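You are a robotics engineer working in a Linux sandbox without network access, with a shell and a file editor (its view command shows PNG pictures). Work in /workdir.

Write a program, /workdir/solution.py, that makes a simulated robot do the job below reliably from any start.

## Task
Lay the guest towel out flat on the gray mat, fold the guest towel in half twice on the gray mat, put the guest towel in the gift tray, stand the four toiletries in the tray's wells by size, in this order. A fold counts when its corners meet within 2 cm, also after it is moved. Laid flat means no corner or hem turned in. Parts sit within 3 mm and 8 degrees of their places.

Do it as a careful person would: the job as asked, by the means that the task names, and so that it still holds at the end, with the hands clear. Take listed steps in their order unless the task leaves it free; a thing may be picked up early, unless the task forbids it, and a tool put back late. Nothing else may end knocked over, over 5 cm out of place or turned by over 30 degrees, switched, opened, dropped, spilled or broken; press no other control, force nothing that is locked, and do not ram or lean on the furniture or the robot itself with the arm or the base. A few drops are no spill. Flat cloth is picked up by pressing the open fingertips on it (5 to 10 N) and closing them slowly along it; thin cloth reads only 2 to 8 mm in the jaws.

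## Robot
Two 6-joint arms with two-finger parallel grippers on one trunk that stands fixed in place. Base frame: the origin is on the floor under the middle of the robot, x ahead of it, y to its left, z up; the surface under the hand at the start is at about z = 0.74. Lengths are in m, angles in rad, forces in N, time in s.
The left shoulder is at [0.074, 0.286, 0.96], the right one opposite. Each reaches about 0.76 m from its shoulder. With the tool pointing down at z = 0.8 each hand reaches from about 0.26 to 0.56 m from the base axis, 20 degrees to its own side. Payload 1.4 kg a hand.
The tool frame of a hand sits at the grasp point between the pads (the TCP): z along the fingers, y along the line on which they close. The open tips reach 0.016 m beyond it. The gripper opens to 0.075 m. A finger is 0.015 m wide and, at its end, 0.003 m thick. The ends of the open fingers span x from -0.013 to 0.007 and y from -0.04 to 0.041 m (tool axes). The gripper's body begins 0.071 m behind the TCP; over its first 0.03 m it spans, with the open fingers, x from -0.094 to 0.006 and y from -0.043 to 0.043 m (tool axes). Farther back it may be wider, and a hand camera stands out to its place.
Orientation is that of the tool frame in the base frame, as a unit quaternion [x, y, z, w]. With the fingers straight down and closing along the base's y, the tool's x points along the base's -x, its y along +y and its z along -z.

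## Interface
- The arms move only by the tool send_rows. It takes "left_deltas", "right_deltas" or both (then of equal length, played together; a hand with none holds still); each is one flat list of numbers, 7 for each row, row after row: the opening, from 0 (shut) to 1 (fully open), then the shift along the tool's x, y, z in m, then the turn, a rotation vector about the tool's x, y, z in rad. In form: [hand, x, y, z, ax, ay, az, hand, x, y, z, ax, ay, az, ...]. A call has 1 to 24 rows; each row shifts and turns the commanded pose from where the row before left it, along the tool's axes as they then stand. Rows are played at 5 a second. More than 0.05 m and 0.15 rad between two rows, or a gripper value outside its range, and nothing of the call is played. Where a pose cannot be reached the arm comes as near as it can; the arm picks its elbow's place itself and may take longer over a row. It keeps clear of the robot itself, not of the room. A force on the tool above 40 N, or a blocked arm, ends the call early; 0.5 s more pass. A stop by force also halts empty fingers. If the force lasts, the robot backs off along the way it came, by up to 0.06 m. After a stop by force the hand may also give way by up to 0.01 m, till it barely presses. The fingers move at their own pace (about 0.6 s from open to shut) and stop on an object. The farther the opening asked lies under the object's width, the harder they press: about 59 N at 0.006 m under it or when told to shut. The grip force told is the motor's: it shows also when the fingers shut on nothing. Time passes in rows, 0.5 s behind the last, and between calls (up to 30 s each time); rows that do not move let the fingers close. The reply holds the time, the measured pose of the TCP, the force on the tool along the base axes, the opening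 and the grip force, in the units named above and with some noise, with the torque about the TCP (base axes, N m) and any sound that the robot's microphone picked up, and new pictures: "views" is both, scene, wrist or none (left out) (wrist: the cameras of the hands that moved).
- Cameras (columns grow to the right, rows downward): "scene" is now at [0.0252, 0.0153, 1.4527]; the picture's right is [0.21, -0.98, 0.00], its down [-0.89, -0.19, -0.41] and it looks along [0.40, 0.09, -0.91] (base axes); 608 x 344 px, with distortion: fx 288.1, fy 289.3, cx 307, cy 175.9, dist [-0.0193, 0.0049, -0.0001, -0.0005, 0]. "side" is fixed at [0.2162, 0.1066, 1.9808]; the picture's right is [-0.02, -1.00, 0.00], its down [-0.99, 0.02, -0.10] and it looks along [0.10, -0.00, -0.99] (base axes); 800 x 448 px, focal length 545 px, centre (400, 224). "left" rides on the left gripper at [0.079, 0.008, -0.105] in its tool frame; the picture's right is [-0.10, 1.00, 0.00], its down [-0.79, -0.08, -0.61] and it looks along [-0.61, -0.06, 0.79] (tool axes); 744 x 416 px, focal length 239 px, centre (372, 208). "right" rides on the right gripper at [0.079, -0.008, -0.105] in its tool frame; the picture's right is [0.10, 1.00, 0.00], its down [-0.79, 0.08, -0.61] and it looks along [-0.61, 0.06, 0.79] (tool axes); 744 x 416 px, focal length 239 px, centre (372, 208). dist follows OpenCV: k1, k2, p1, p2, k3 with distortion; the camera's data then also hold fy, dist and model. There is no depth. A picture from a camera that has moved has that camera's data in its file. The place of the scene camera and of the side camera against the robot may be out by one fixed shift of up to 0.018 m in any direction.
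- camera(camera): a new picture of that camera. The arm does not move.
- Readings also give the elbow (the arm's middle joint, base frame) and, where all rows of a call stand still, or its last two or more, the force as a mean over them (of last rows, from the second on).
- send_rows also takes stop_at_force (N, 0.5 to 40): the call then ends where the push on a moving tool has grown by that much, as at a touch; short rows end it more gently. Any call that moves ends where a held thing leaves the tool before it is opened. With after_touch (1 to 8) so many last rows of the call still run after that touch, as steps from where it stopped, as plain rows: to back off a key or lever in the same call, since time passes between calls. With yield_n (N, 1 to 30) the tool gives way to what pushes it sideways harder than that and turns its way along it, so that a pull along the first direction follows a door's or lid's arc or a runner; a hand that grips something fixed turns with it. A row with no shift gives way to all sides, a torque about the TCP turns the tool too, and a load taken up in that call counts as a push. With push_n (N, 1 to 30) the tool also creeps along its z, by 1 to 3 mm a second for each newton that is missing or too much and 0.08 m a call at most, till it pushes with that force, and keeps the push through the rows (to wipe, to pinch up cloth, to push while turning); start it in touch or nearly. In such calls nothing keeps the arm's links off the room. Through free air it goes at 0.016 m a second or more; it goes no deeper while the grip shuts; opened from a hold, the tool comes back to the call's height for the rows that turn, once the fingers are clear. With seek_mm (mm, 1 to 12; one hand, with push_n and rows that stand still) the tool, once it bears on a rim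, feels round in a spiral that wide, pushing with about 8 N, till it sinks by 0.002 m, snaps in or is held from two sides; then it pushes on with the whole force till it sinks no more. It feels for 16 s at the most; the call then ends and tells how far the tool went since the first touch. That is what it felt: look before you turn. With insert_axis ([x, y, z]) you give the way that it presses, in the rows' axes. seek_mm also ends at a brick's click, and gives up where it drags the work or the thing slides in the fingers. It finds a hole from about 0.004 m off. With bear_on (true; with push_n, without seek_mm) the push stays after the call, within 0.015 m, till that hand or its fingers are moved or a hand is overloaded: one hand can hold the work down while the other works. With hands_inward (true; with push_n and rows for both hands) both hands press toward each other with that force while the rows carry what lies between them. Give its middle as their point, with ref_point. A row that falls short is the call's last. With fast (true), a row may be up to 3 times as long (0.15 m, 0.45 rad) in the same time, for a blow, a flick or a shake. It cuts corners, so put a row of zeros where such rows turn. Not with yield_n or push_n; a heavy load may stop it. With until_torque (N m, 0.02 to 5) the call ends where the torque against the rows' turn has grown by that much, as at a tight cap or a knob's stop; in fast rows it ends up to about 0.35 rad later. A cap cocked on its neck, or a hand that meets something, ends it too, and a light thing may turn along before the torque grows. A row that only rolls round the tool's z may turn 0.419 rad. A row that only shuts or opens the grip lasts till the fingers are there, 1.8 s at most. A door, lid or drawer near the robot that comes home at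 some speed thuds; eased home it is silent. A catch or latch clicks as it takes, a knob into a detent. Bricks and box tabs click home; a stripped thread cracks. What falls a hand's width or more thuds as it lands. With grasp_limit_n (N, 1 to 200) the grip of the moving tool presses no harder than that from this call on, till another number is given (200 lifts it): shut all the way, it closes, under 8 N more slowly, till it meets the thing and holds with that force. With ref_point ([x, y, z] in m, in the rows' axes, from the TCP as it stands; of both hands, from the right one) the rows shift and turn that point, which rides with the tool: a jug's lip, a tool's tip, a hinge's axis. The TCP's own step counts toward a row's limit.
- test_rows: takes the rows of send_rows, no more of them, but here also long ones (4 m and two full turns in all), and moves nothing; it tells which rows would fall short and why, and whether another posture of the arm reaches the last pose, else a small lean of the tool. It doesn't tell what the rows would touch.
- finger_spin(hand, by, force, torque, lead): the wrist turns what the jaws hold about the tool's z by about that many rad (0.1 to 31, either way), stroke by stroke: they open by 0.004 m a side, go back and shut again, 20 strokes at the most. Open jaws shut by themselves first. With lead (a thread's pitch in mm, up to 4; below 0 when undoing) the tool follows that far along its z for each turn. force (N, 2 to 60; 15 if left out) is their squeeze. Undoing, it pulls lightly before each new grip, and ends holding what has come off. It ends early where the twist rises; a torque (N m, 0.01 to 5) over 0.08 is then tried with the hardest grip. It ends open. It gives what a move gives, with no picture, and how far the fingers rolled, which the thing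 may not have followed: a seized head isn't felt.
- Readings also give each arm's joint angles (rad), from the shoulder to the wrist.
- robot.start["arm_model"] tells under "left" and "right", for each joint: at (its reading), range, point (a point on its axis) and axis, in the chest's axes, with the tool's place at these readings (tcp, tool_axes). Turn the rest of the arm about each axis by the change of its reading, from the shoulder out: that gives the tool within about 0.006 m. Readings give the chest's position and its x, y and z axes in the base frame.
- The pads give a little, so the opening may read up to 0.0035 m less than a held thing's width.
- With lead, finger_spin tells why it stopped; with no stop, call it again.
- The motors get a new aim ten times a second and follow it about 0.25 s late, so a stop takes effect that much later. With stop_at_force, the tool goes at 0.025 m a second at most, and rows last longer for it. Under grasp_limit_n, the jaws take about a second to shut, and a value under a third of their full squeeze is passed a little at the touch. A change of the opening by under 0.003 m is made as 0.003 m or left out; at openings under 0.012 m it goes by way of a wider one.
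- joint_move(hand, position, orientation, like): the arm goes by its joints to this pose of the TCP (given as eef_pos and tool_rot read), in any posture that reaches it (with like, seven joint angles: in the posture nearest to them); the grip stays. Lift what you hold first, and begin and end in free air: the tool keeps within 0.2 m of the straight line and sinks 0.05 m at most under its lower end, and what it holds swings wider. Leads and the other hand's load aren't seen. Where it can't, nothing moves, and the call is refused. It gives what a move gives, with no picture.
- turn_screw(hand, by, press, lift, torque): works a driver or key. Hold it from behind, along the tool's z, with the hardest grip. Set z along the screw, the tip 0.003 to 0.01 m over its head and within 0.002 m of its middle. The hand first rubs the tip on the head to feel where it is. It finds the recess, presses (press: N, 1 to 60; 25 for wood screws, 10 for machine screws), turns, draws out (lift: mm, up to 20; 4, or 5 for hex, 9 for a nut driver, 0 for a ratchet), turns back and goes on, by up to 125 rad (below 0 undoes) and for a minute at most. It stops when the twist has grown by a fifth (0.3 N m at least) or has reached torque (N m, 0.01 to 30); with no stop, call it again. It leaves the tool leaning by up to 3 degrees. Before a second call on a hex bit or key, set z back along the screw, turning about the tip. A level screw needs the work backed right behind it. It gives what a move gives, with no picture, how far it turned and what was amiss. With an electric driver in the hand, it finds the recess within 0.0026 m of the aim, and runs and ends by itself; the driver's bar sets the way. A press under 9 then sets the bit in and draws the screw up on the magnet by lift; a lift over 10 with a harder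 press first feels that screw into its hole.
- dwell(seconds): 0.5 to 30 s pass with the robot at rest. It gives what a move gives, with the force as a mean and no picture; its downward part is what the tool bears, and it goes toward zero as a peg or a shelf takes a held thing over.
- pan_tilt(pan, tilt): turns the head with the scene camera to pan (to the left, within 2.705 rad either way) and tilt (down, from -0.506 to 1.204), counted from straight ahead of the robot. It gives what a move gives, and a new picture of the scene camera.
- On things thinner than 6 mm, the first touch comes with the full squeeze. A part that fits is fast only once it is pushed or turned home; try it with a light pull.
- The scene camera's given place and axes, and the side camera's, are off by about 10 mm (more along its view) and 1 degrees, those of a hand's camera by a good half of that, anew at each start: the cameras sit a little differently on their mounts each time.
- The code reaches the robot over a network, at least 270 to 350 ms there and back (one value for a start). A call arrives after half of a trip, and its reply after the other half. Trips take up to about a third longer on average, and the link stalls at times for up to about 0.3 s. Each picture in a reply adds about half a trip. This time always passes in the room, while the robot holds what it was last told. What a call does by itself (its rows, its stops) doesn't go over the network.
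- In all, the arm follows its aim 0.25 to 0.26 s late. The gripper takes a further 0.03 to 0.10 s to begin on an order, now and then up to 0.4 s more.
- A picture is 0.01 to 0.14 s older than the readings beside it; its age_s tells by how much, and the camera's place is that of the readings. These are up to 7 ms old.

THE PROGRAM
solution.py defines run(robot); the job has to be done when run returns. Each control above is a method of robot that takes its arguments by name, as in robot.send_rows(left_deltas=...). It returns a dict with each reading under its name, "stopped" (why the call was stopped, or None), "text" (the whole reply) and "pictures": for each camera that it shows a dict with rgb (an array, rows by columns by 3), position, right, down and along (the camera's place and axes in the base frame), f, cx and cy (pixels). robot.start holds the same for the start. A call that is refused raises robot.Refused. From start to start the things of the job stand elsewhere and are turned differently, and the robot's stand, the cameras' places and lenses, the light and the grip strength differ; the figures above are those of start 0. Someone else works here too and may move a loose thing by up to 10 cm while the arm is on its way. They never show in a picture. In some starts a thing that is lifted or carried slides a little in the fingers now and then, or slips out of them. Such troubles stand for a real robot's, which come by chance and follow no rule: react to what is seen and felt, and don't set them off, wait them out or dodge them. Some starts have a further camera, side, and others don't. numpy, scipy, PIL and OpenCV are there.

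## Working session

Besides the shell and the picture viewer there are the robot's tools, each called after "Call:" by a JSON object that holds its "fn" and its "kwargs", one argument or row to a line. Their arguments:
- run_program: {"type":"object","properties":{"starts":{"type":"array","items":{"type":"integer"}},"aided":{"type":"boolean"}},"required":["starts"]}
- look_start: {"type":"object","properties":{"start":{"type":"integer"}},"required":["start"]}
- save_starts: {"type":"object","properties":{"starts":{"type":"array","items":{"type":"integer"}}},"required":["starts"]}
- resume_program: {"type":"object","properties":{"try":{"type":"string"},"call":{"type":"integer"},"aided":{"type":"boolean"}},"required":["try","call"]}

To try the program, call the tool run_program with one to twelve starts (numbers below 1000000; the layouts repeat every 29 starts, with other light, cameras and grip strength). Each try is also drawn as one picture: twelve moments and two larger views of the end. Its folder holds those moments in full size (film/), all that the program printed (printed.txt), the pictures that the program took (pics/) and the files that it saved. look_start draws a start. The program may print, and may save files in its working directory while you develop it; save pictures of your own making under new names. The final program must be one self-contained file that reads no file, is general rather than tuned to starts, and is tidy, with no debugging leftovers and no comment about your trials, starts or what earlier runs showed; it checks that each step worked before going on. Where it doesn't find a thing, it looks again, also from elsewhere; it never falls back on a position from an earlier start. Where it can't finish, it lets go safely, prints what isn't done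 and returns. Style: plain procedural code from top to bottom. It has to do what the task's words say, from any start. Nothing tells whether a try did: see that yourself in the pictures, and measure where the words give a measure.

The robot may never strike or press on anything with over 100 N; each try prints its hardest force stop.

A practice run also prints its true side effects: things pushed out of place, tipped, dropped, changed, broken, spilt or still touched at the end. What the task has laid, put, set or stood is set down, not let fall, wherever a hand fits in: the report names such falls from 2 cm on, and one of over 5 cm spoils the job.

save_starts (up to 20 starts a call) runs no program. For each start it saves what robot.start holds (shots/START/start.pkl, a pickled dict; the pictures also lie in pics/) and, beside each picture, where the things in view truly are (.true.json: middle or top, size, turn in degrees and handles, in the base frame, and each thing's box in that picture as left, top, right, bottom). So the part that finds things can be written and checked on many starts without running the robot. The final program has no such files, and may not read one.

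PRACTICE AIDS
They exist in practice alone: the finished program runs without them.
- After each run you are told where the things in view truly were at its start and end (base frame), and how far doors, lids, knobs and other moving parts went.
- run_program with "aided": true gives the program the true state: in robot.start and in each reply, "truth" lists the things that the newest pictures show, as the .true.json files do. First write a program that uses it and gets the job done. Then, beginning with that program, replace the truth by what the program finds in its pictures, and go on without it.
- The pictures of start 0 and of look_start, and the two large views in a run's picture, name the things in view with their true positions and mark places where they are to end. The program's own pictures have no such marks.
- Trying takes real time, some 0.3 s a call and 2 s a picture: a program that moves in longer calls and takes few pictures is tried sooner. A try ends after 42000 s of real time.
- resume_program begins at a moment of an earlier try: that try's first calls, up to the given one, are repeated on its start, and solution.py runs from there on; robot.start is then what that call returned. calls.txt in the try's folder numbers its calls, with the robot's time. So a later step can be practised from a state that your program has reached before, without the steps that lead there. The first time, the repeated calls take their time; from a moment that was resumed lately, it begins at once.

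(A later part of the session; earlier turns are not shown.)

View /workdir/tmp/m.png

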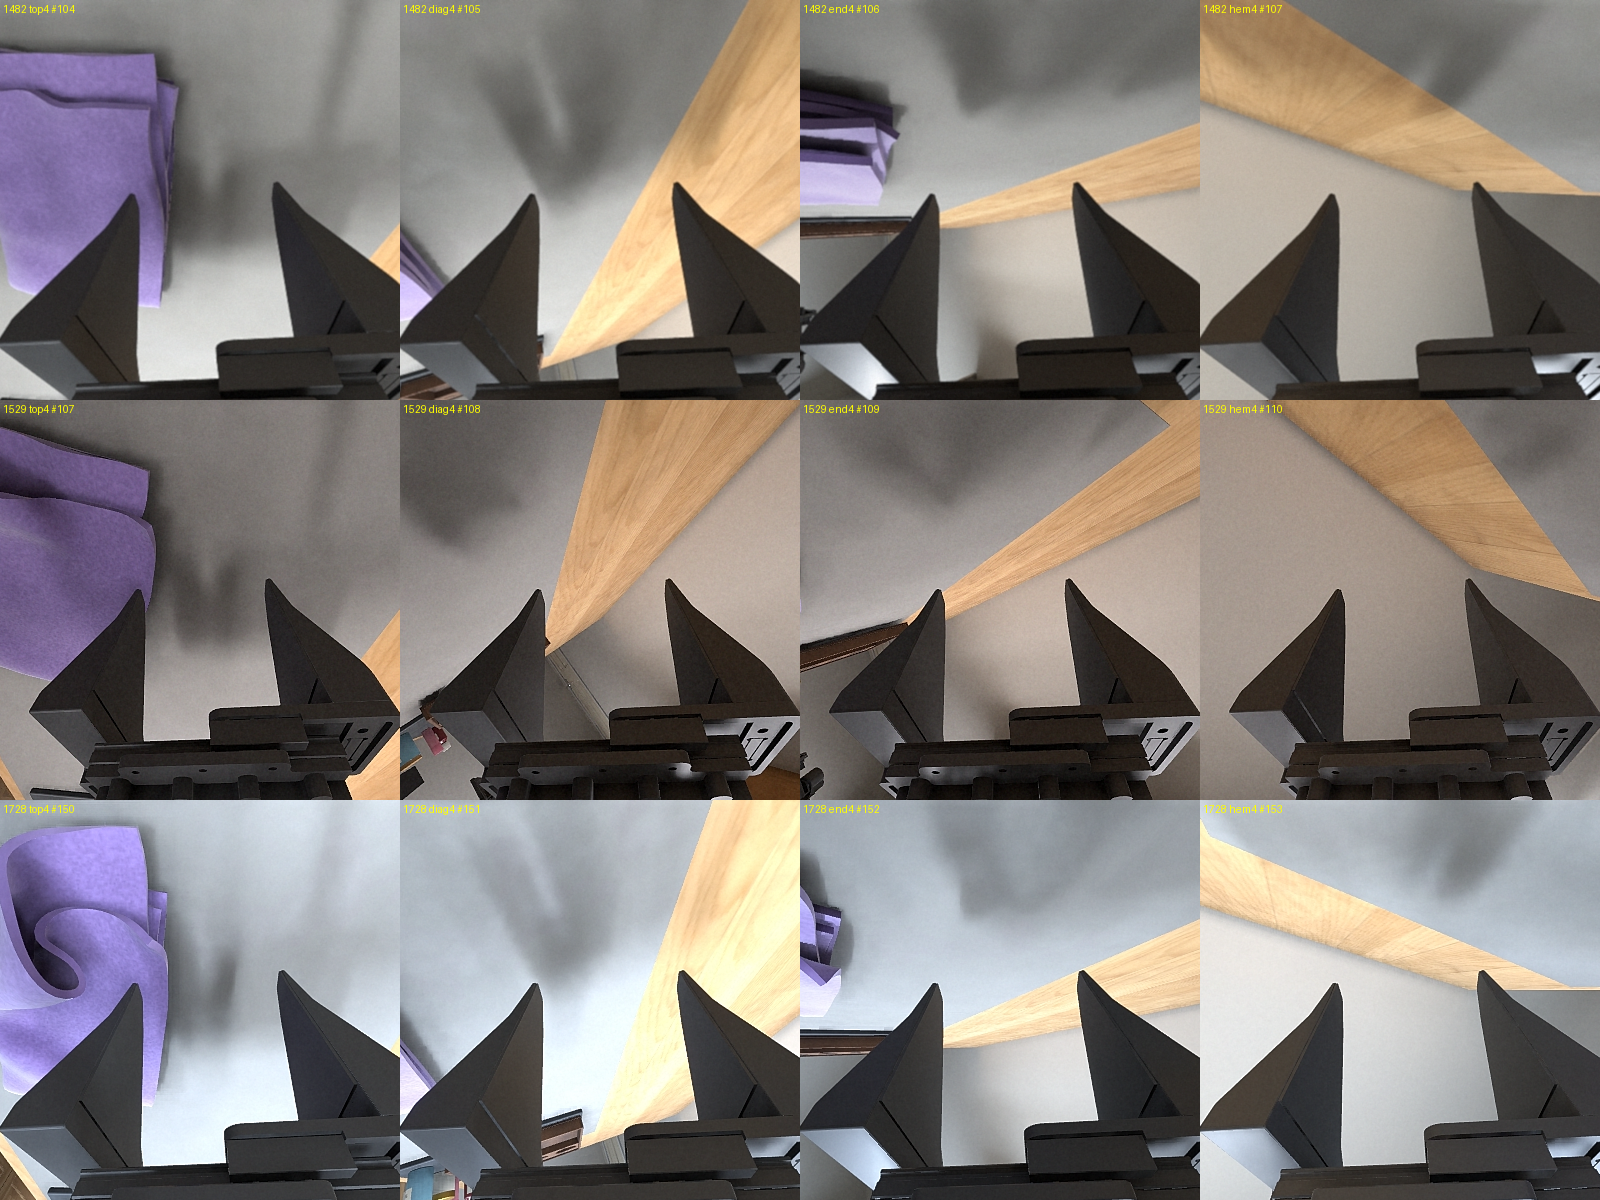

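```bash
cd /workdir; wc -l src/*.py; cat src/h_cloth.py
```

```text
   139 src/a_base.py
   116 src/b_move.py
   229 src/c_see.py
   147 src/d_survey.py
    76 src/dev.py
    86 src/e_tray.py
   154 src/f_hand.py
   114 src/g_towel.py
   432 src/h_cloth.py
   177 src/i_fold.py
   139 src/j_things.py
   340 src/k_wells.py
    16 src/l_main.py
    80 src/x10.py
    23 src/x11.py
    65 src/x12.py
    52 src/x13.py
   107 src/x2.py
    63 src/x3.py
    69 src/x4.py
    21 src/x5.py
    33 src/x6.py
    37 src/x7.py
    13 src/x8.py
    25 src/x9.py
    25 src/xp.py
  2778 total

# ---------------------------------------------------------------- gripping cloth

DEPTH, INSET, LAYER, SLANT = 0.026, 0.02, 0.0036, 0.75
TURNS = np.stack(np.meshgrid(np.linspace(-1, 1, 9), np.arange(-18, 19) * 0.05, [0, 0.2, 0.45]), -1).reshape(-1, 3)


def clamp(edge_at, inward, side, depth=DEPTH, layers=1, play=0.3, floor=MAT_TOP):
    """A grip on an edge: one fingertip pins the cloth, on this side of the yaw, and the other scoops the edge up."""
    rise = LAYER * layers
    return dict(spot=edge_at + inward * depth, inward=inward, side=side, depth=depth, layers=layers, rise=rise, floor=floor,
                yaw=heading(inward) - side * np.pi / 2, tilt=0.0, play=play, kind="clamp", jaw=min(depth + 0.01 + 0.6 * rise, JAW))


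def landing(edge_at, inward, side, depth=DEPTH, layers=1, floor=MAT_TOP, play=0.3):
    """A grip as it sets its edge down: only the pinning fingertip touches."""
    return {**clamp(edge_at, inward, side, depth, layers, play, floor), "kind": "landing"}


def peel(edge_at, inward, side, depth, floor, slope):
    """A clamp on the top layer alone, which lies at a floor's height; its scooping finger keeps over the layers below."""
    return {**clamp(edge_at, inward, side, depth, 1, 0.2, floor), "kind": "peel", "slope": slope}


def clamp_pose(grip, jaw, yaw, tilt, lean):
    """The fingertips' middle and the hand's angles when a grip has closed to this opening."""
    cant = np.arcsin(grip["rise"] / max(jaw, 0.008 + 1.1 * grip["rise"], grip.get("least", 0)))
    cant = {"landing": -0.12, "peel": grip.get("slope")}.get(grip["kind"], cant) - lean
    place = grip["spot"] - grip["side"] * left_of(ray(yaw)) * jaw * np.cos(cant)[..., None] / 2
    height = grip["floor"] + grip["rise"] - jaw * np.sin(cant) / 2 + 0.005 * np.abs(np.sin(tilt))
    return at(place, height), np.stack([yaw, grip["side"] * cant, tilt], -1)


def clamp_step(grip, jaw, shift, rows=1):
    tip, angles = clamp_pose(grip, max(jaw, 0.004 + grip["rise"]), *grip["turn"])
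    return tip_step(tip + shift, grip_axes(angles), jaw, rows)


def fit_turn(hand, grip):
    """Choose the yaw, tilt and lean that reach and room allow for a grip; returns their cost."""
    def lack_of(turns):
        lack = 0.0
        for jaw in (grip["jaw"], 0.004 + grip["rise"]):
            tip, angles = clamp_pose(grip, jaw, *turns.T)
            axes = grip_axes(angles)
            pressed = tip - axes[..., 2] * TIP - UP * 0.006
            lack = lack + shortfall(hand, tip, axes, jaw) + np.maximum(0.5 - reach_margin(hand, pressed, axes) / 0.09, 0)
        return lack
    allowed = ((TURNS[:, 2] == 0) | (grip["kind"] == "landing")) & (np.abs(TURNS[:, 1]) < (0.31 if grip["layers"] > 2 else 1))
    changes = TURNS[allowed] * [grip["play"], 1, 1] - [0, grip["tilt"], 0]
    options = changes + [grip["yaw"], grip["tilt"], 0]
    grip["turn"], cost = cheapest(options, length(changes * [2, 1, 0.8]), lack_of)
    return cost


def holding(hand, least=0.0008):
    return state["jaw"][hand] == 0 and grip_width(hand) > least


def press(hand, force, rows):
    """Let the fingertips sink till they bear on what is under them."""
    down = {"insert_axis": (-state["aim"][hand][1][2]).tolist()} if abs(aimed_angles(hand)[2]) > 0.15 else {}
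    move({hand: [step(rows=rows)]}, push_n=force, **down)


def slide(hand, spot, shift, spin=0.0):
    """Press on the cloth with the open fingertips and push it along the mat, turning it about them."""
    park([other for other in HANDS if other != hand])
    angles = np.array([(bearing(hand, spot) + bearing(hand, spot + shift) - spin) / 2, 0.0, 0.0])
    angles = eased(hand, at(spot, CLOTH_TOP), angles, JAW)[0]
    if travel({hand: (at(spot, 0.8), angles)}, JAW):
        press(hand, 6.5, 20)
        move({hand: [tip_step(aimed_tip(hand) + at(shift, 0.0), grip_axes(angles + [spin, 0, 0])), step(rows=2)]}, 0.012, push_n=6.5)
        move({hand: [step(state["aim"][hand][0] + UP * z, rows=2) for z in (0.02, 0.07)]})


def take(grips, rim):
    """Grip the cloth where it lies as the rim tells, with a second try; returns whether the hands hold it."""
    park([h for h in HANDS if h not in grips and not holding(h)])
    for least in (0.0022, 0.0012):
        if max(fit_turn(h, grip) for h, grip in grips.items()) > 14:
            return False
        poses = {h: clamp_pose(grip, grip["jaw"], *grip["turn"]) for h, grip in grips.items()}
        if not travel({h: (tip + UP * 0.06, angles) for h, (tip, angles) in poses.items()}, JAW, "wrist"):
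            return False
        shifts, over, closing = {}, {}, {}
        for hand, grip in grips.items():
            stack = grip["floor"] + grip["rise"] - ground(grip["spot"])
            shifts[hand] = drift(seen(hand), rim, grip["spot"], 0.06 + 4 * stack, grip["floor"] + grip["rise"])
            log("drift", hand, shifts[hand], grip["turn"], grip["spot"])
            if shifts[hand] is None:
                return False
            over[hand] = clamp_step(grip, grip["jaw"], at(shifts[hand], 0.007 + 0.65 * stack), 3)
        if not move({h: [leg] for h, leg in over.items()}):
            return False
        settle({h: leg[:2] for h, leg in over.items()}, 0.002, 2)
        for hand, grip in grips.items():
            press(hand, 6.5, 8 + int((grip["floor"] + grip["rise"] - ground(grip["spot"])) / 0.004))
            tip, angles = poses[hand]
            log("down", hand, fingertip(hand) - tip - at(shifts[hand], 0.0), grip_angles(measured(hand)[1]), state["reply"][hand + "_ft_force"])
            sunk = aimed_tip(hand) - tip + at(-0.008 * ray(angles[0]) * np.sin(angles[2]), 0.001 - 0.002 * ramp(length(tip[:2] - arm_base(hand)), 0.22, 0.32))
            closing[hand] = [clamp_step(grip, jaw, sunk) for jaw in np.arange(grip["jaw"], 0.0085 + grip["rise"], -0.004)]
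            closing[hand] += [clamp_step(grip, 0.0, sunk + UP * 0.0003 * k) for k in range(4)]
        move({h: legs[:-4] for h, legs in closing.items()})
        move({h: legs[-4:] for h, legs in closing.items()}, views=DEV_VIEWS)
        for hand, grip in grips.items():
            if state["jaw"][hand] > 0 or state["reply"][hand + "_finger_force"] < 25:
                move({hand: [step(jaw=0.0), step(rows=2)]})
                log("squeeze", state["reply"][hand + "_finger_force"])
            log("closed", hand, fingertip(hand) - clamp_pose(grip, 0.004 + grip["rise"], *grip["turn"])[0] - at(shifts[hand], 0.0), grip_width(hand), state["reply"][hand + "_ft_force"])
            if holding(hand, least):
                grip["spot"] = grip["spot"] + shifts[hand]
            else:
                move({hand: [step(jaw=grip["jaw"], rows=4)]})
        grips = {h: grip for h, grip in grips.items() if not holding(h)}
        if not grips:
            return True
    return False


def carry(tracks, speed=0.035, views=None):
    """Lead gripping hands along their tracks (fingertip place and wished angles); returns whether they still hold."""
    paths, before = {h: [] for h in tracks}, {h: (aimed_tip(h), aimed_angles(h)) for h in tracks}
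    for stops in zip(*tracks.values()):
        after = {h: (tip, unwound(h, tip, wish)) for h, (tip, wish) in zip(tracks, stops)}
        count = 1 + int(max(length(after[h][0] - before[h][0]) for h in tracks) / (2.01 * speed + 0.02))
        for hand in tracks:
            paths[hand] += [air_step(hand, *(a + (b - a) * k / count for a, b in zip(before[hand], after[hand])))
                            for k in range(1, count + 1)]
        before = after
    return move(paths, speed, views) and all(holding(h) for h in tracks)


def hover(grip, back, height, cant):
    """A track's stop over a grip's place, so far toward the cloth's body, with the fingers leaning that way."""
    yaw, tilt, lean = grip["turn"]
    return at(grip["spot"] + grip["inward"] * back, grip["floor"] + height), (yaw, grip["side"] * (cant - 1.5 * lean), tilt)


def laying(grip, hang, drag):
    """The track that brushes hanging cloth down, so that it lies flat behind its edge when that has come to a grip's place."""
    stops = [(hang + drag + 0.01, hang + 0.04, 0.15), (hang + drag - 0.025, hang, 0.25),
             (hang + drag - 0.08, hang - 0.045, 0.3), (0.025, 0.028 + grip["rise"], 0.3)]
    return [hover(grip, *stop) for stop in stops]


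def steady_tilt(hand, grip, track_of):
    """Give a grip the tilt that also serves the track that goes with it; returns what the two cost."""
    fit_turn(hand, grip)
    grip["tilt"] = grip["turn"][1]
    for tip, (yaw, cant, _) in track_of(grip):
        grip["tilt"] = eased(hand, tip, (yaw, cant, grip["tilt"]), 0.008)[0][2]
    cost = fit_turn(hand, grip)
    return cost + 0.5 * abs(grip["turn"][1]) + max(eased(hand, tip, wish, 0.008)[1] for tip, wish in track_of(grip))


def poise(grips, height=0.012):
    """Bring the held edges to rest so high over their places, in the posture in which they are set down."""
    over = {h: clamp_step(grip, 0.0, UP * height, 2) for h, grip in grips.items()}
    move({h: [leg] for h, leg in over.items()})
    settle({h: leg[:2] for h, leg in over.items()})


def set_down(grips, height=0.012, brush=0.0):
    """From their poise: pin the held edges, let them unroll, brush over them so far, and lift the hands off."""
    paths = {}
    for hand, grip in grips.items():
        (aim_p, aim_R), (p, R, _, _) = state["aim"][hand], clamp_step(grip, 0.0, UP * height)
        log("set", hand, measured(hand)[0] - p, grip["spot"], grip["turn"])
        off, twist = aim_p - p - UP * 0.002, aim_R @ R.T
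        legs = [clamp_step(grip, 0.0, off, 4)]
        legs += [clamp_step(grip, jaw, off) for jaw in np.linspace(0.008 + grip["rise"], grip["jaw"], 8)]
        legs += [clamp_step(grip, grip["jaw"], off + UP * z, 2) for z in (0.0, 0.015)]
        tip, angles = clamp_pose(grip, grip["jaw"], *grip["turn"])
        tip = tip + off - at(grip["inward"] * brush, 0.0)
        paths[hand] = [step(p, twist @ R, jaw, rows) for p, R, jaw, rows in legs]
        paths[hand] += [air_step(hand, tip + UP * z, angles, grip["jaw"], rows) for z, rows in ((0.015, 1 + int(brush / 0.01)), (0.03, 2), (0.07, 2))]
    if state.get("fine"):
        move({h: path[:10] for h, path in paths.items()}, views=DEV_VIEWS); tw("opened")
        paths = {h: path[10:] for h, path in paths.items()}
    move(paths)


def open_hands(hands):
    for hand in hands:
        if state["jaw"][hand] == 0:
            move({hand: [air_step(hand, aimed_tip(hand) + UP * z, aimed_angles(hand), 0.04, 3) for z in (0.0, 0.06)]})


def let_go():
    """Trail whatever cloth the hands hold down onto the mat, and open them."""
    held = [h for h in HANDS if holding(h) and aimed_tip(h)[2] > 0.82]
    open_hands([h for h in HANDS if h not in held])
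    if held:
        park([h for h in HANDS if h not in held])
        first = {"left": 0.15 if len(held) > 1 else -0.03, "right": -0.15 if len(held) > 1 else -0.08}
        carry({h: [(at(from_frame(stop, state["place"]), z), aimed_angles(h) * [1, 0, 0])
                   for stop, z in (([0.14, first[h]], 0.95), ([0.02, SIDE[h] * 0.15], 0.77))] for h in held})
        open_hands(held)


# ---------------------------------------------------------------- laying the towel flat

def room_around(points):
    """How far these places on the mat are from all that stands on it."""
    return np.min([box_distance(in_frame(points, pose), half) - rounding for pose, half, rounding, _ in state["solids"].values()], 0)


def hem_clamp(place, hand):
    return clamp(from_frame([0.0, SIDE[hand] * (LONG / 2 - INSET)], place), ray(place[2]), -1)


def work_place():
    """Where the flat towel lies best for both hands: the middle of its near hem, and the heading across it."""
    mat, options = state["mat"], []
    near = max(0.014 - MAT[0], 0.255 - mat[0])
    for v in np.arange(-0.15, MAT[1] - LONG / 2 - 0.02, 0.01):
        place = np.append(from_frame([near, v], mat), mat[2])
        room = room_around(from_frame(box_points([0, -LONG / 2, 0], [SHORT, LONG / 2, 0], (9, 9, 1))[:, :2], place)).min()
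        if room > 0.025 and len(options) < 8:
            far = turned_over(hem_clamp(place, "right"), from_frame([SHORT / 2 + 0.022, -LONG / 2], place), -left_of(ray(mat[2])), INSET + 0.01, DEPTH)
            cost = fit_turn("right", hem_clamp(place, "right")) + fit_turn("right", far)
            cost += fit_turn("left", clamp(from_frame([0.09, -LONG / 2], place), left_of(ray(mat[2])), 1, 0.035, 2, 0.15))
            options.append((cost - 8 * min(room, 0.045) + 2 * v, place))
    log("place", [(round(float(c), 2), round(float(p[1]), 3)) for c, p in options])
    return min(options, key=lambda option: option[0])[1] if options else None


def corner_clamp(tip, onward, side, inset=INSET):
    """A grip on the hem that runs on from a tip, or on the one that runs back from it."""
    along = tip["on"] if onward else tip["back"]
    grip = clamp(tip["at"] + along * inset, left_of(along) * (1 if onward else -1), side, play=0.45)
    return {**grip, "inset": inset, "corner": tip["at"], "onward": onward}


def free_corner(rim, shown):
    """A grip for the left hand on what looks most like a free corner."""
    options = []
    for tip in tips(rim, shown):
        for side in (1, -1):
            grip = corner_clamp(tip, False, side)
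            looks = 0.8 * abs(tip["angle"] - 1.57) - 8 * length(tip["at"] - rim.mean(0)) + 3 * tip["at"][0]
            options.append((looks + 0.3 * fit_turn("left", grip) + 0.3 * (side > 0), grip))
    cost, grip = min(options, key=lambda option: option[0], default=(np.inf, None))
    return grip if cost < 1.5 else None


def anchor_for(middle):
    """Where a swung corner is best put down: well away from the heap, on its near right, and handy for the right hand."""
    place = state["place"]
    spots = from_frame(plan_grid(0.015, (0.0, -LONG / 2 - 0.06), (0.11, 0.0)).reshape(-1, 2), place)
    far, room = length(spots - middle), room_around(spots)
    cost = 6 * np.abs(spots[:, 0] - middle[0] + 0.09) + 30 * np.maximum(0.295 - far, 0) + 1.5 * np.maximum(far - 0.32, 0)
    cost += 15 * np.maximum(0.045 - room, 0) + 10 * (room < 0.025) + 6 * np.maximum(length(spots - arm_base("right")) - 0.54, 0)
    best = np.argsort(cost)[:8]
    cost = cost[best] + [0.6 * fit_turn("right", clamp(spot + [0.0, INSET], ray(place[2]), -1)) for spot in spots[best]]
    return np.append(spots[best[cost.argmin()]], place[2] + 0.2)


def swing(grip, middle, low):
    """Open the heap by the held corner, which ends within the right hand's reach; returns where, or None.

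    Low, the corner peels the heap open over its far side; otherwise the towel is hung up and trailed out."""
    top = from_frame([0.13, LONG / 2 + 0.05], state["place"])
    anchor = anchor_for(middle if low else top)
    end = landing(from_frame([INSET, 0.0], anchor), left_of(ray(anchor[2])), -grip["side"], play=0.9)
    log("anchor", anchor, anchor[:2] - middle, fit_turn("left", end), end["turn"])
    start, first = aimed_tip("left")[:2], aimed_angles("left") * [1, 0, 0]
    last = unwound("left", end["spot"], [end["turn"][0], 0, 0])
    if low:
        out, over = middle[0] + 0.09, min(anchor[1], middle[1] - 0.28)
        stops = [((start + [out, start[1] - 0.03]) / 2, 0.075, 0.2), ([out, start[1] - 0.04], 0.1, 0.4),
                 ([out - 0.01, (start[1] + over) / 2 - 0.03], 0.1, 0.6), ([out - 0.04, over], 0.1, 0.8),
                 (from_frame([0.05, -0.005], anchor), 0.08, 1.0)]
    else:
        stops = [((start + top) / 2, 0.2, 0.3), (top, 0.32, 1.0)]
        stops += [(top + (end["spot"] - top) * run, z, 1.0) for run, z in ((0.05, 0.31), (0.2, 0.26), (0.5, 0.16), (0.8, 0.07))]
    track = [(at(xy, CLOTH_TOP + z), first + (last - first) * turned) for xy, z, turned in [(start, 0.035, 0.0)] + stops]
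    if not carry({"left": track + [hover(end, 0.01, 0.025, 0.2)]}, 0.03):
        return None
    move({"left": [clamp_step(end, 0.0, UP * 0.012, 3)]})
    set_down({"left": end})
    return anchor[:2]


def hem_pairs(rim, shown, corner):
    """Pairs of the rim's tips, in the rim's order, each with a doubt that they end a long hem.

    Where a corner is known to lie, its hems may still be gathered into pleats."""
    found, pairs = tips(rim, shown), []

    def run(a, b):
        return (b["index"] - a["index"]) % len(rim) * 0.002

    def short_hem(a, b):
        square = max(a["angle"], b["angle"]) < 1.95
        return square and 0.2 < length(b["at"] - a["at"]) < SHORT + 0.01 and 0.225 < run(a, b) < SHORT + 0.028 and bow(rim, a["at"], b["at"]) < 0.03
    for a in found:
        for b in found:
            chord = b["at"] - a["at"]
            known = corner is not None and min(length(tip["at"] - corner) for tip in (a, b)) < 0.07
            if 0.13 < length(chord) < LONG + 0.07 and run(a, b) < 0.5 and (known or not short_hem(a, b)):
                beside = any(short_hem(c, a) or short_hem(b, c) for c in found)
                doubt = 4 * sum(max(tip["angle"] - 1.85, 0) for tip in (a, b)) - 0.7 * beside + (-0.5 if known else 0.9 * (corner is not None))
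                doubt += (3 if known else 6 if beside else 20) * max(0.3 - run(a, b), 0)
                doubt += 12 * max(run(a, b) - 0.41, 0) + 15 * max(length(chord) - LONG, 0)
                doubt += 4 * (1 - max(a["on"] @ unit(chord), -b["back"] @ unit(chord)))
                doubt += sum(4 * max(2.1 - c["angle"], 0) for c in found if 0 < run(a, c) < run(a, b))
                bulge = ((a["at"] - np.roll(rim, -a["index"], 0)[:int(run(a, b) / 0.002)]) @ left_of(unit(chord))).max()
                pairs.append((doubt + 25 * max(bulge - 0.05, 0), a, b))
    return pairs


def long_hem(rim, shown, corner, far_doubt):
    """Grips for both hands on what looks like the corners of a long hem, or None."""
    pairs = [(doubt + far_doubt * (b["at"][1] > a["at"][1]), a, b) for doubt, a, b in hem_pairs(rim, shown, corner)]
    for doubt, a, b in sorted(pairs, key=lambda pair: pair[0])[:4]:
        near = b["at"][1] < a["at"][1]
        clean = bow(rim, a["at"], b["at"]) < 0.025 and length(a["at"] - b["at"]) > LONG - 0.04
        grips = {}
        for hand, tip in (("right", b if near else a), ("left", a if near else b)):
            inset = 0.045 if clean and (tip["angle"] < 1.62 or hand == "right") else INSET
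            grips[hand] = corner_clamp(tip, tip is a, -1 if near else 1, inset)
        cost = sum(fit_turn(h, grip) for h, grip in grips.items())
        log("pair", true_pair(a["at"], b["at"]), round(doubt, 2), round(cost, 2), length(a["at"] - b["at"]), [g["inset"] for g in grips.values()], a["angle"], b["angle"])
        if doubt < 1.5 and cost < 10:
            return grips
    return None


def take_anew(hand, grips):
    """Find a corner that has shifted in the hand's own picture, and grip it there."""
    grip = grips[hand]
    if not travel({hand: (at(grip["spot"], 0.82), grip["turn"] * [1, 0, 0] + [0, 0, grip["turn"][1]])}, JAW, "wrist"):
        return False
    rim, shown = outline(seen(hand), grip["corner"], 0.11, 0.002)
    near = [] if rim is None else [tip for tip in tips(rim, shown) if length(tip["at"] - grip["corner"]) < 0.06]
    log("anew", hand, len(near))
    if near:
        grips[hand] = corner_clamp(min(near, key=lambda tip: tip["angle"]), grip["onward"], grip["side"], grip["inset"])
    return bool(near) and take({hand: grips[hand]}, rim)


def take_both(grips, rim):
    """Grip a hem with both hands; where its ends lie close, the left one first draws its end out of the right one's way."""
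    def taken(hands):
        return take({h: grips[h] for h in hands}, rim) or all(holding(h) or take_anew(h, grips) for h in hands)
    apart = grips["left"]["spot"] - grips["right"]["spot"]
    if length(apart) > 0.25:
        return taken(HANDS)
    if not taken(["left"]):
        return False
    tip, angles = aimed_tip("left"), aimed_angles("left") * [1, 0, 1]
    aside = tip[:2] + unit(unit(apart) + [0, 1]) * (0.27 - length(apart))
    return carry({"left": [(tip + UP * 0.025, angles), (at(aside, 0.79), angles)]}, 0.03) and taken(["right"])


def spread(held):
    """With a long hem in both hands: hang the towel, draw the hem taut, and lay the towel down toward the robot."""
    place, hang, lifts = state["place"], SHORT - DEPTH, {}
    sideways = {h: SIDE[h] * (LONG / 2 - grip["inset"] - 0.001) for h, grip in held.items()}
    for hand, grip in held.items():
        start, first = aimed_tip(hand), aimed_angles(hand) * [1, 0, 1]
        top, wish = from_frame([0.1, sideways[hand] - SIDE[hand] * 0.018], place), np.array([place[2] + np.pi / 2, 0, first[2]])
        lifts[hand] = [(at(start[:2] + (top - start[:2]) * run - grip["inward"] * back, max(MAT_TOP + z, start[2])), first + (wish - first) * run)
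                       for run, back, z in ((0.0, 0.01, 0.025), (0.4, 0.035, 0.07), (0.8, 0.02, 0.18), (1, 0.0, 0.29), (1, 0.0, 0.29))]
    if not carry(lifts, 0.035, DEV_SCENE):
        return False
    for slack in (0.018, 0.009, 0.0):
        if slack < 0.018:
            move({h: [air_step(h, at(from_frame([0.1, sideways[h] - SIDE[h] * slack], place), lift[-1][0][2]), lift[-1][1], rows=2), step()]
                  for h, lift in lifts.items()})
        lacking = sideways["left"] - sideways["right"] - 2 * slack - length(fingertip("left") - fingertip("right"))
        log("stretch", slack, lacking)
        if lacking > 0.014:
            sideways = {h: sideways[h] - SIDE[h] * (slack + lacking / 2 - 0.003) for h in HANDS}
            break
    tw("hung1")
    grips = {h: landing(from_frame([0.0, sideways[h]], place), ray(place[2]), -1) for h in HANDS}
    for drag in (0.05, 0.035, 0.02, 0.005):
        costs = [steady_tilt(h, grip, lambda grip: laying(grip, hang, drag)) for h, grip in grips.items()]
        if max(costs) < 10:
            break
    log("spread", lacking, drag, costs, [g["turn"] for g in grips.values()])
    tracks = {h: laying(grip, hang, drag) for h, grip in grips.items()}
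    if not carry({h: track[:1] * 4 + track[1:] for h, track in tracks.items()}, 0.028):
        return False
    poise(grips)
    set_down(grips)
    return True


def lay_flat():
    """Open the towel out until it lies flat; returns its rim, or None."""
    spreads, swings, corner = 0, 0, None
    for attempt in range(20):
        park(HANDS)
        rim, shown = towel_outline()
        if rim is None:
            continue
        tw("look")
        uneven, opened = unevenness(rim, shown, np.array([SHORT, LONG])), area(rim) / (LONG * SHORT)
        log("uneven", uneven, opened)
        if uneven.max() < 1:
            return rim
        if dev_late(): return None
        middle = rim.mean(0)
        anchor = anchor_for(middle)[:2]
        crowded = max(0.3 - length(anchor - middle), 0) + max(0.055 - room_around(anchor), 0)
        log("crowded", crowded)
        if attempt == 0 and crowded > 0.02:
            slide("left", middle, ray(state["place"][2] + np.pi / 2) * min(crowded + 0.01, 0.09))
            continue
        promising = opened > 0.68 + 0.04 * spreads or corner is not None
        grips = long_hem(rim, shown, corner, 1.5 if swings == 1 and not spreads else 0.5) if promising and spreads < 4 else None
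        if grips:
            done = take_both(grips, rim) and spread(grips)
            spreads, corner = spreads + 1, None if done or spreads else corner
            if not done and holding("left") and not holding("right") and aimed_tip("left")[2] > 0.82:
                log("LOST")
                open_hands(["right"])
                park(["right"])
                corner, spreads = swing(grips["left"], middle, False), 0
        else:
            grip = free_corner(rim, shown)
            corner = swing(grip, middle, not swings) if grip and take({"left": grip}, rim) else None
            done = corner is not None
            spreads, swings = 0, swings + done
        if not done:
            log("MISS")
            let_go()
    return None
```

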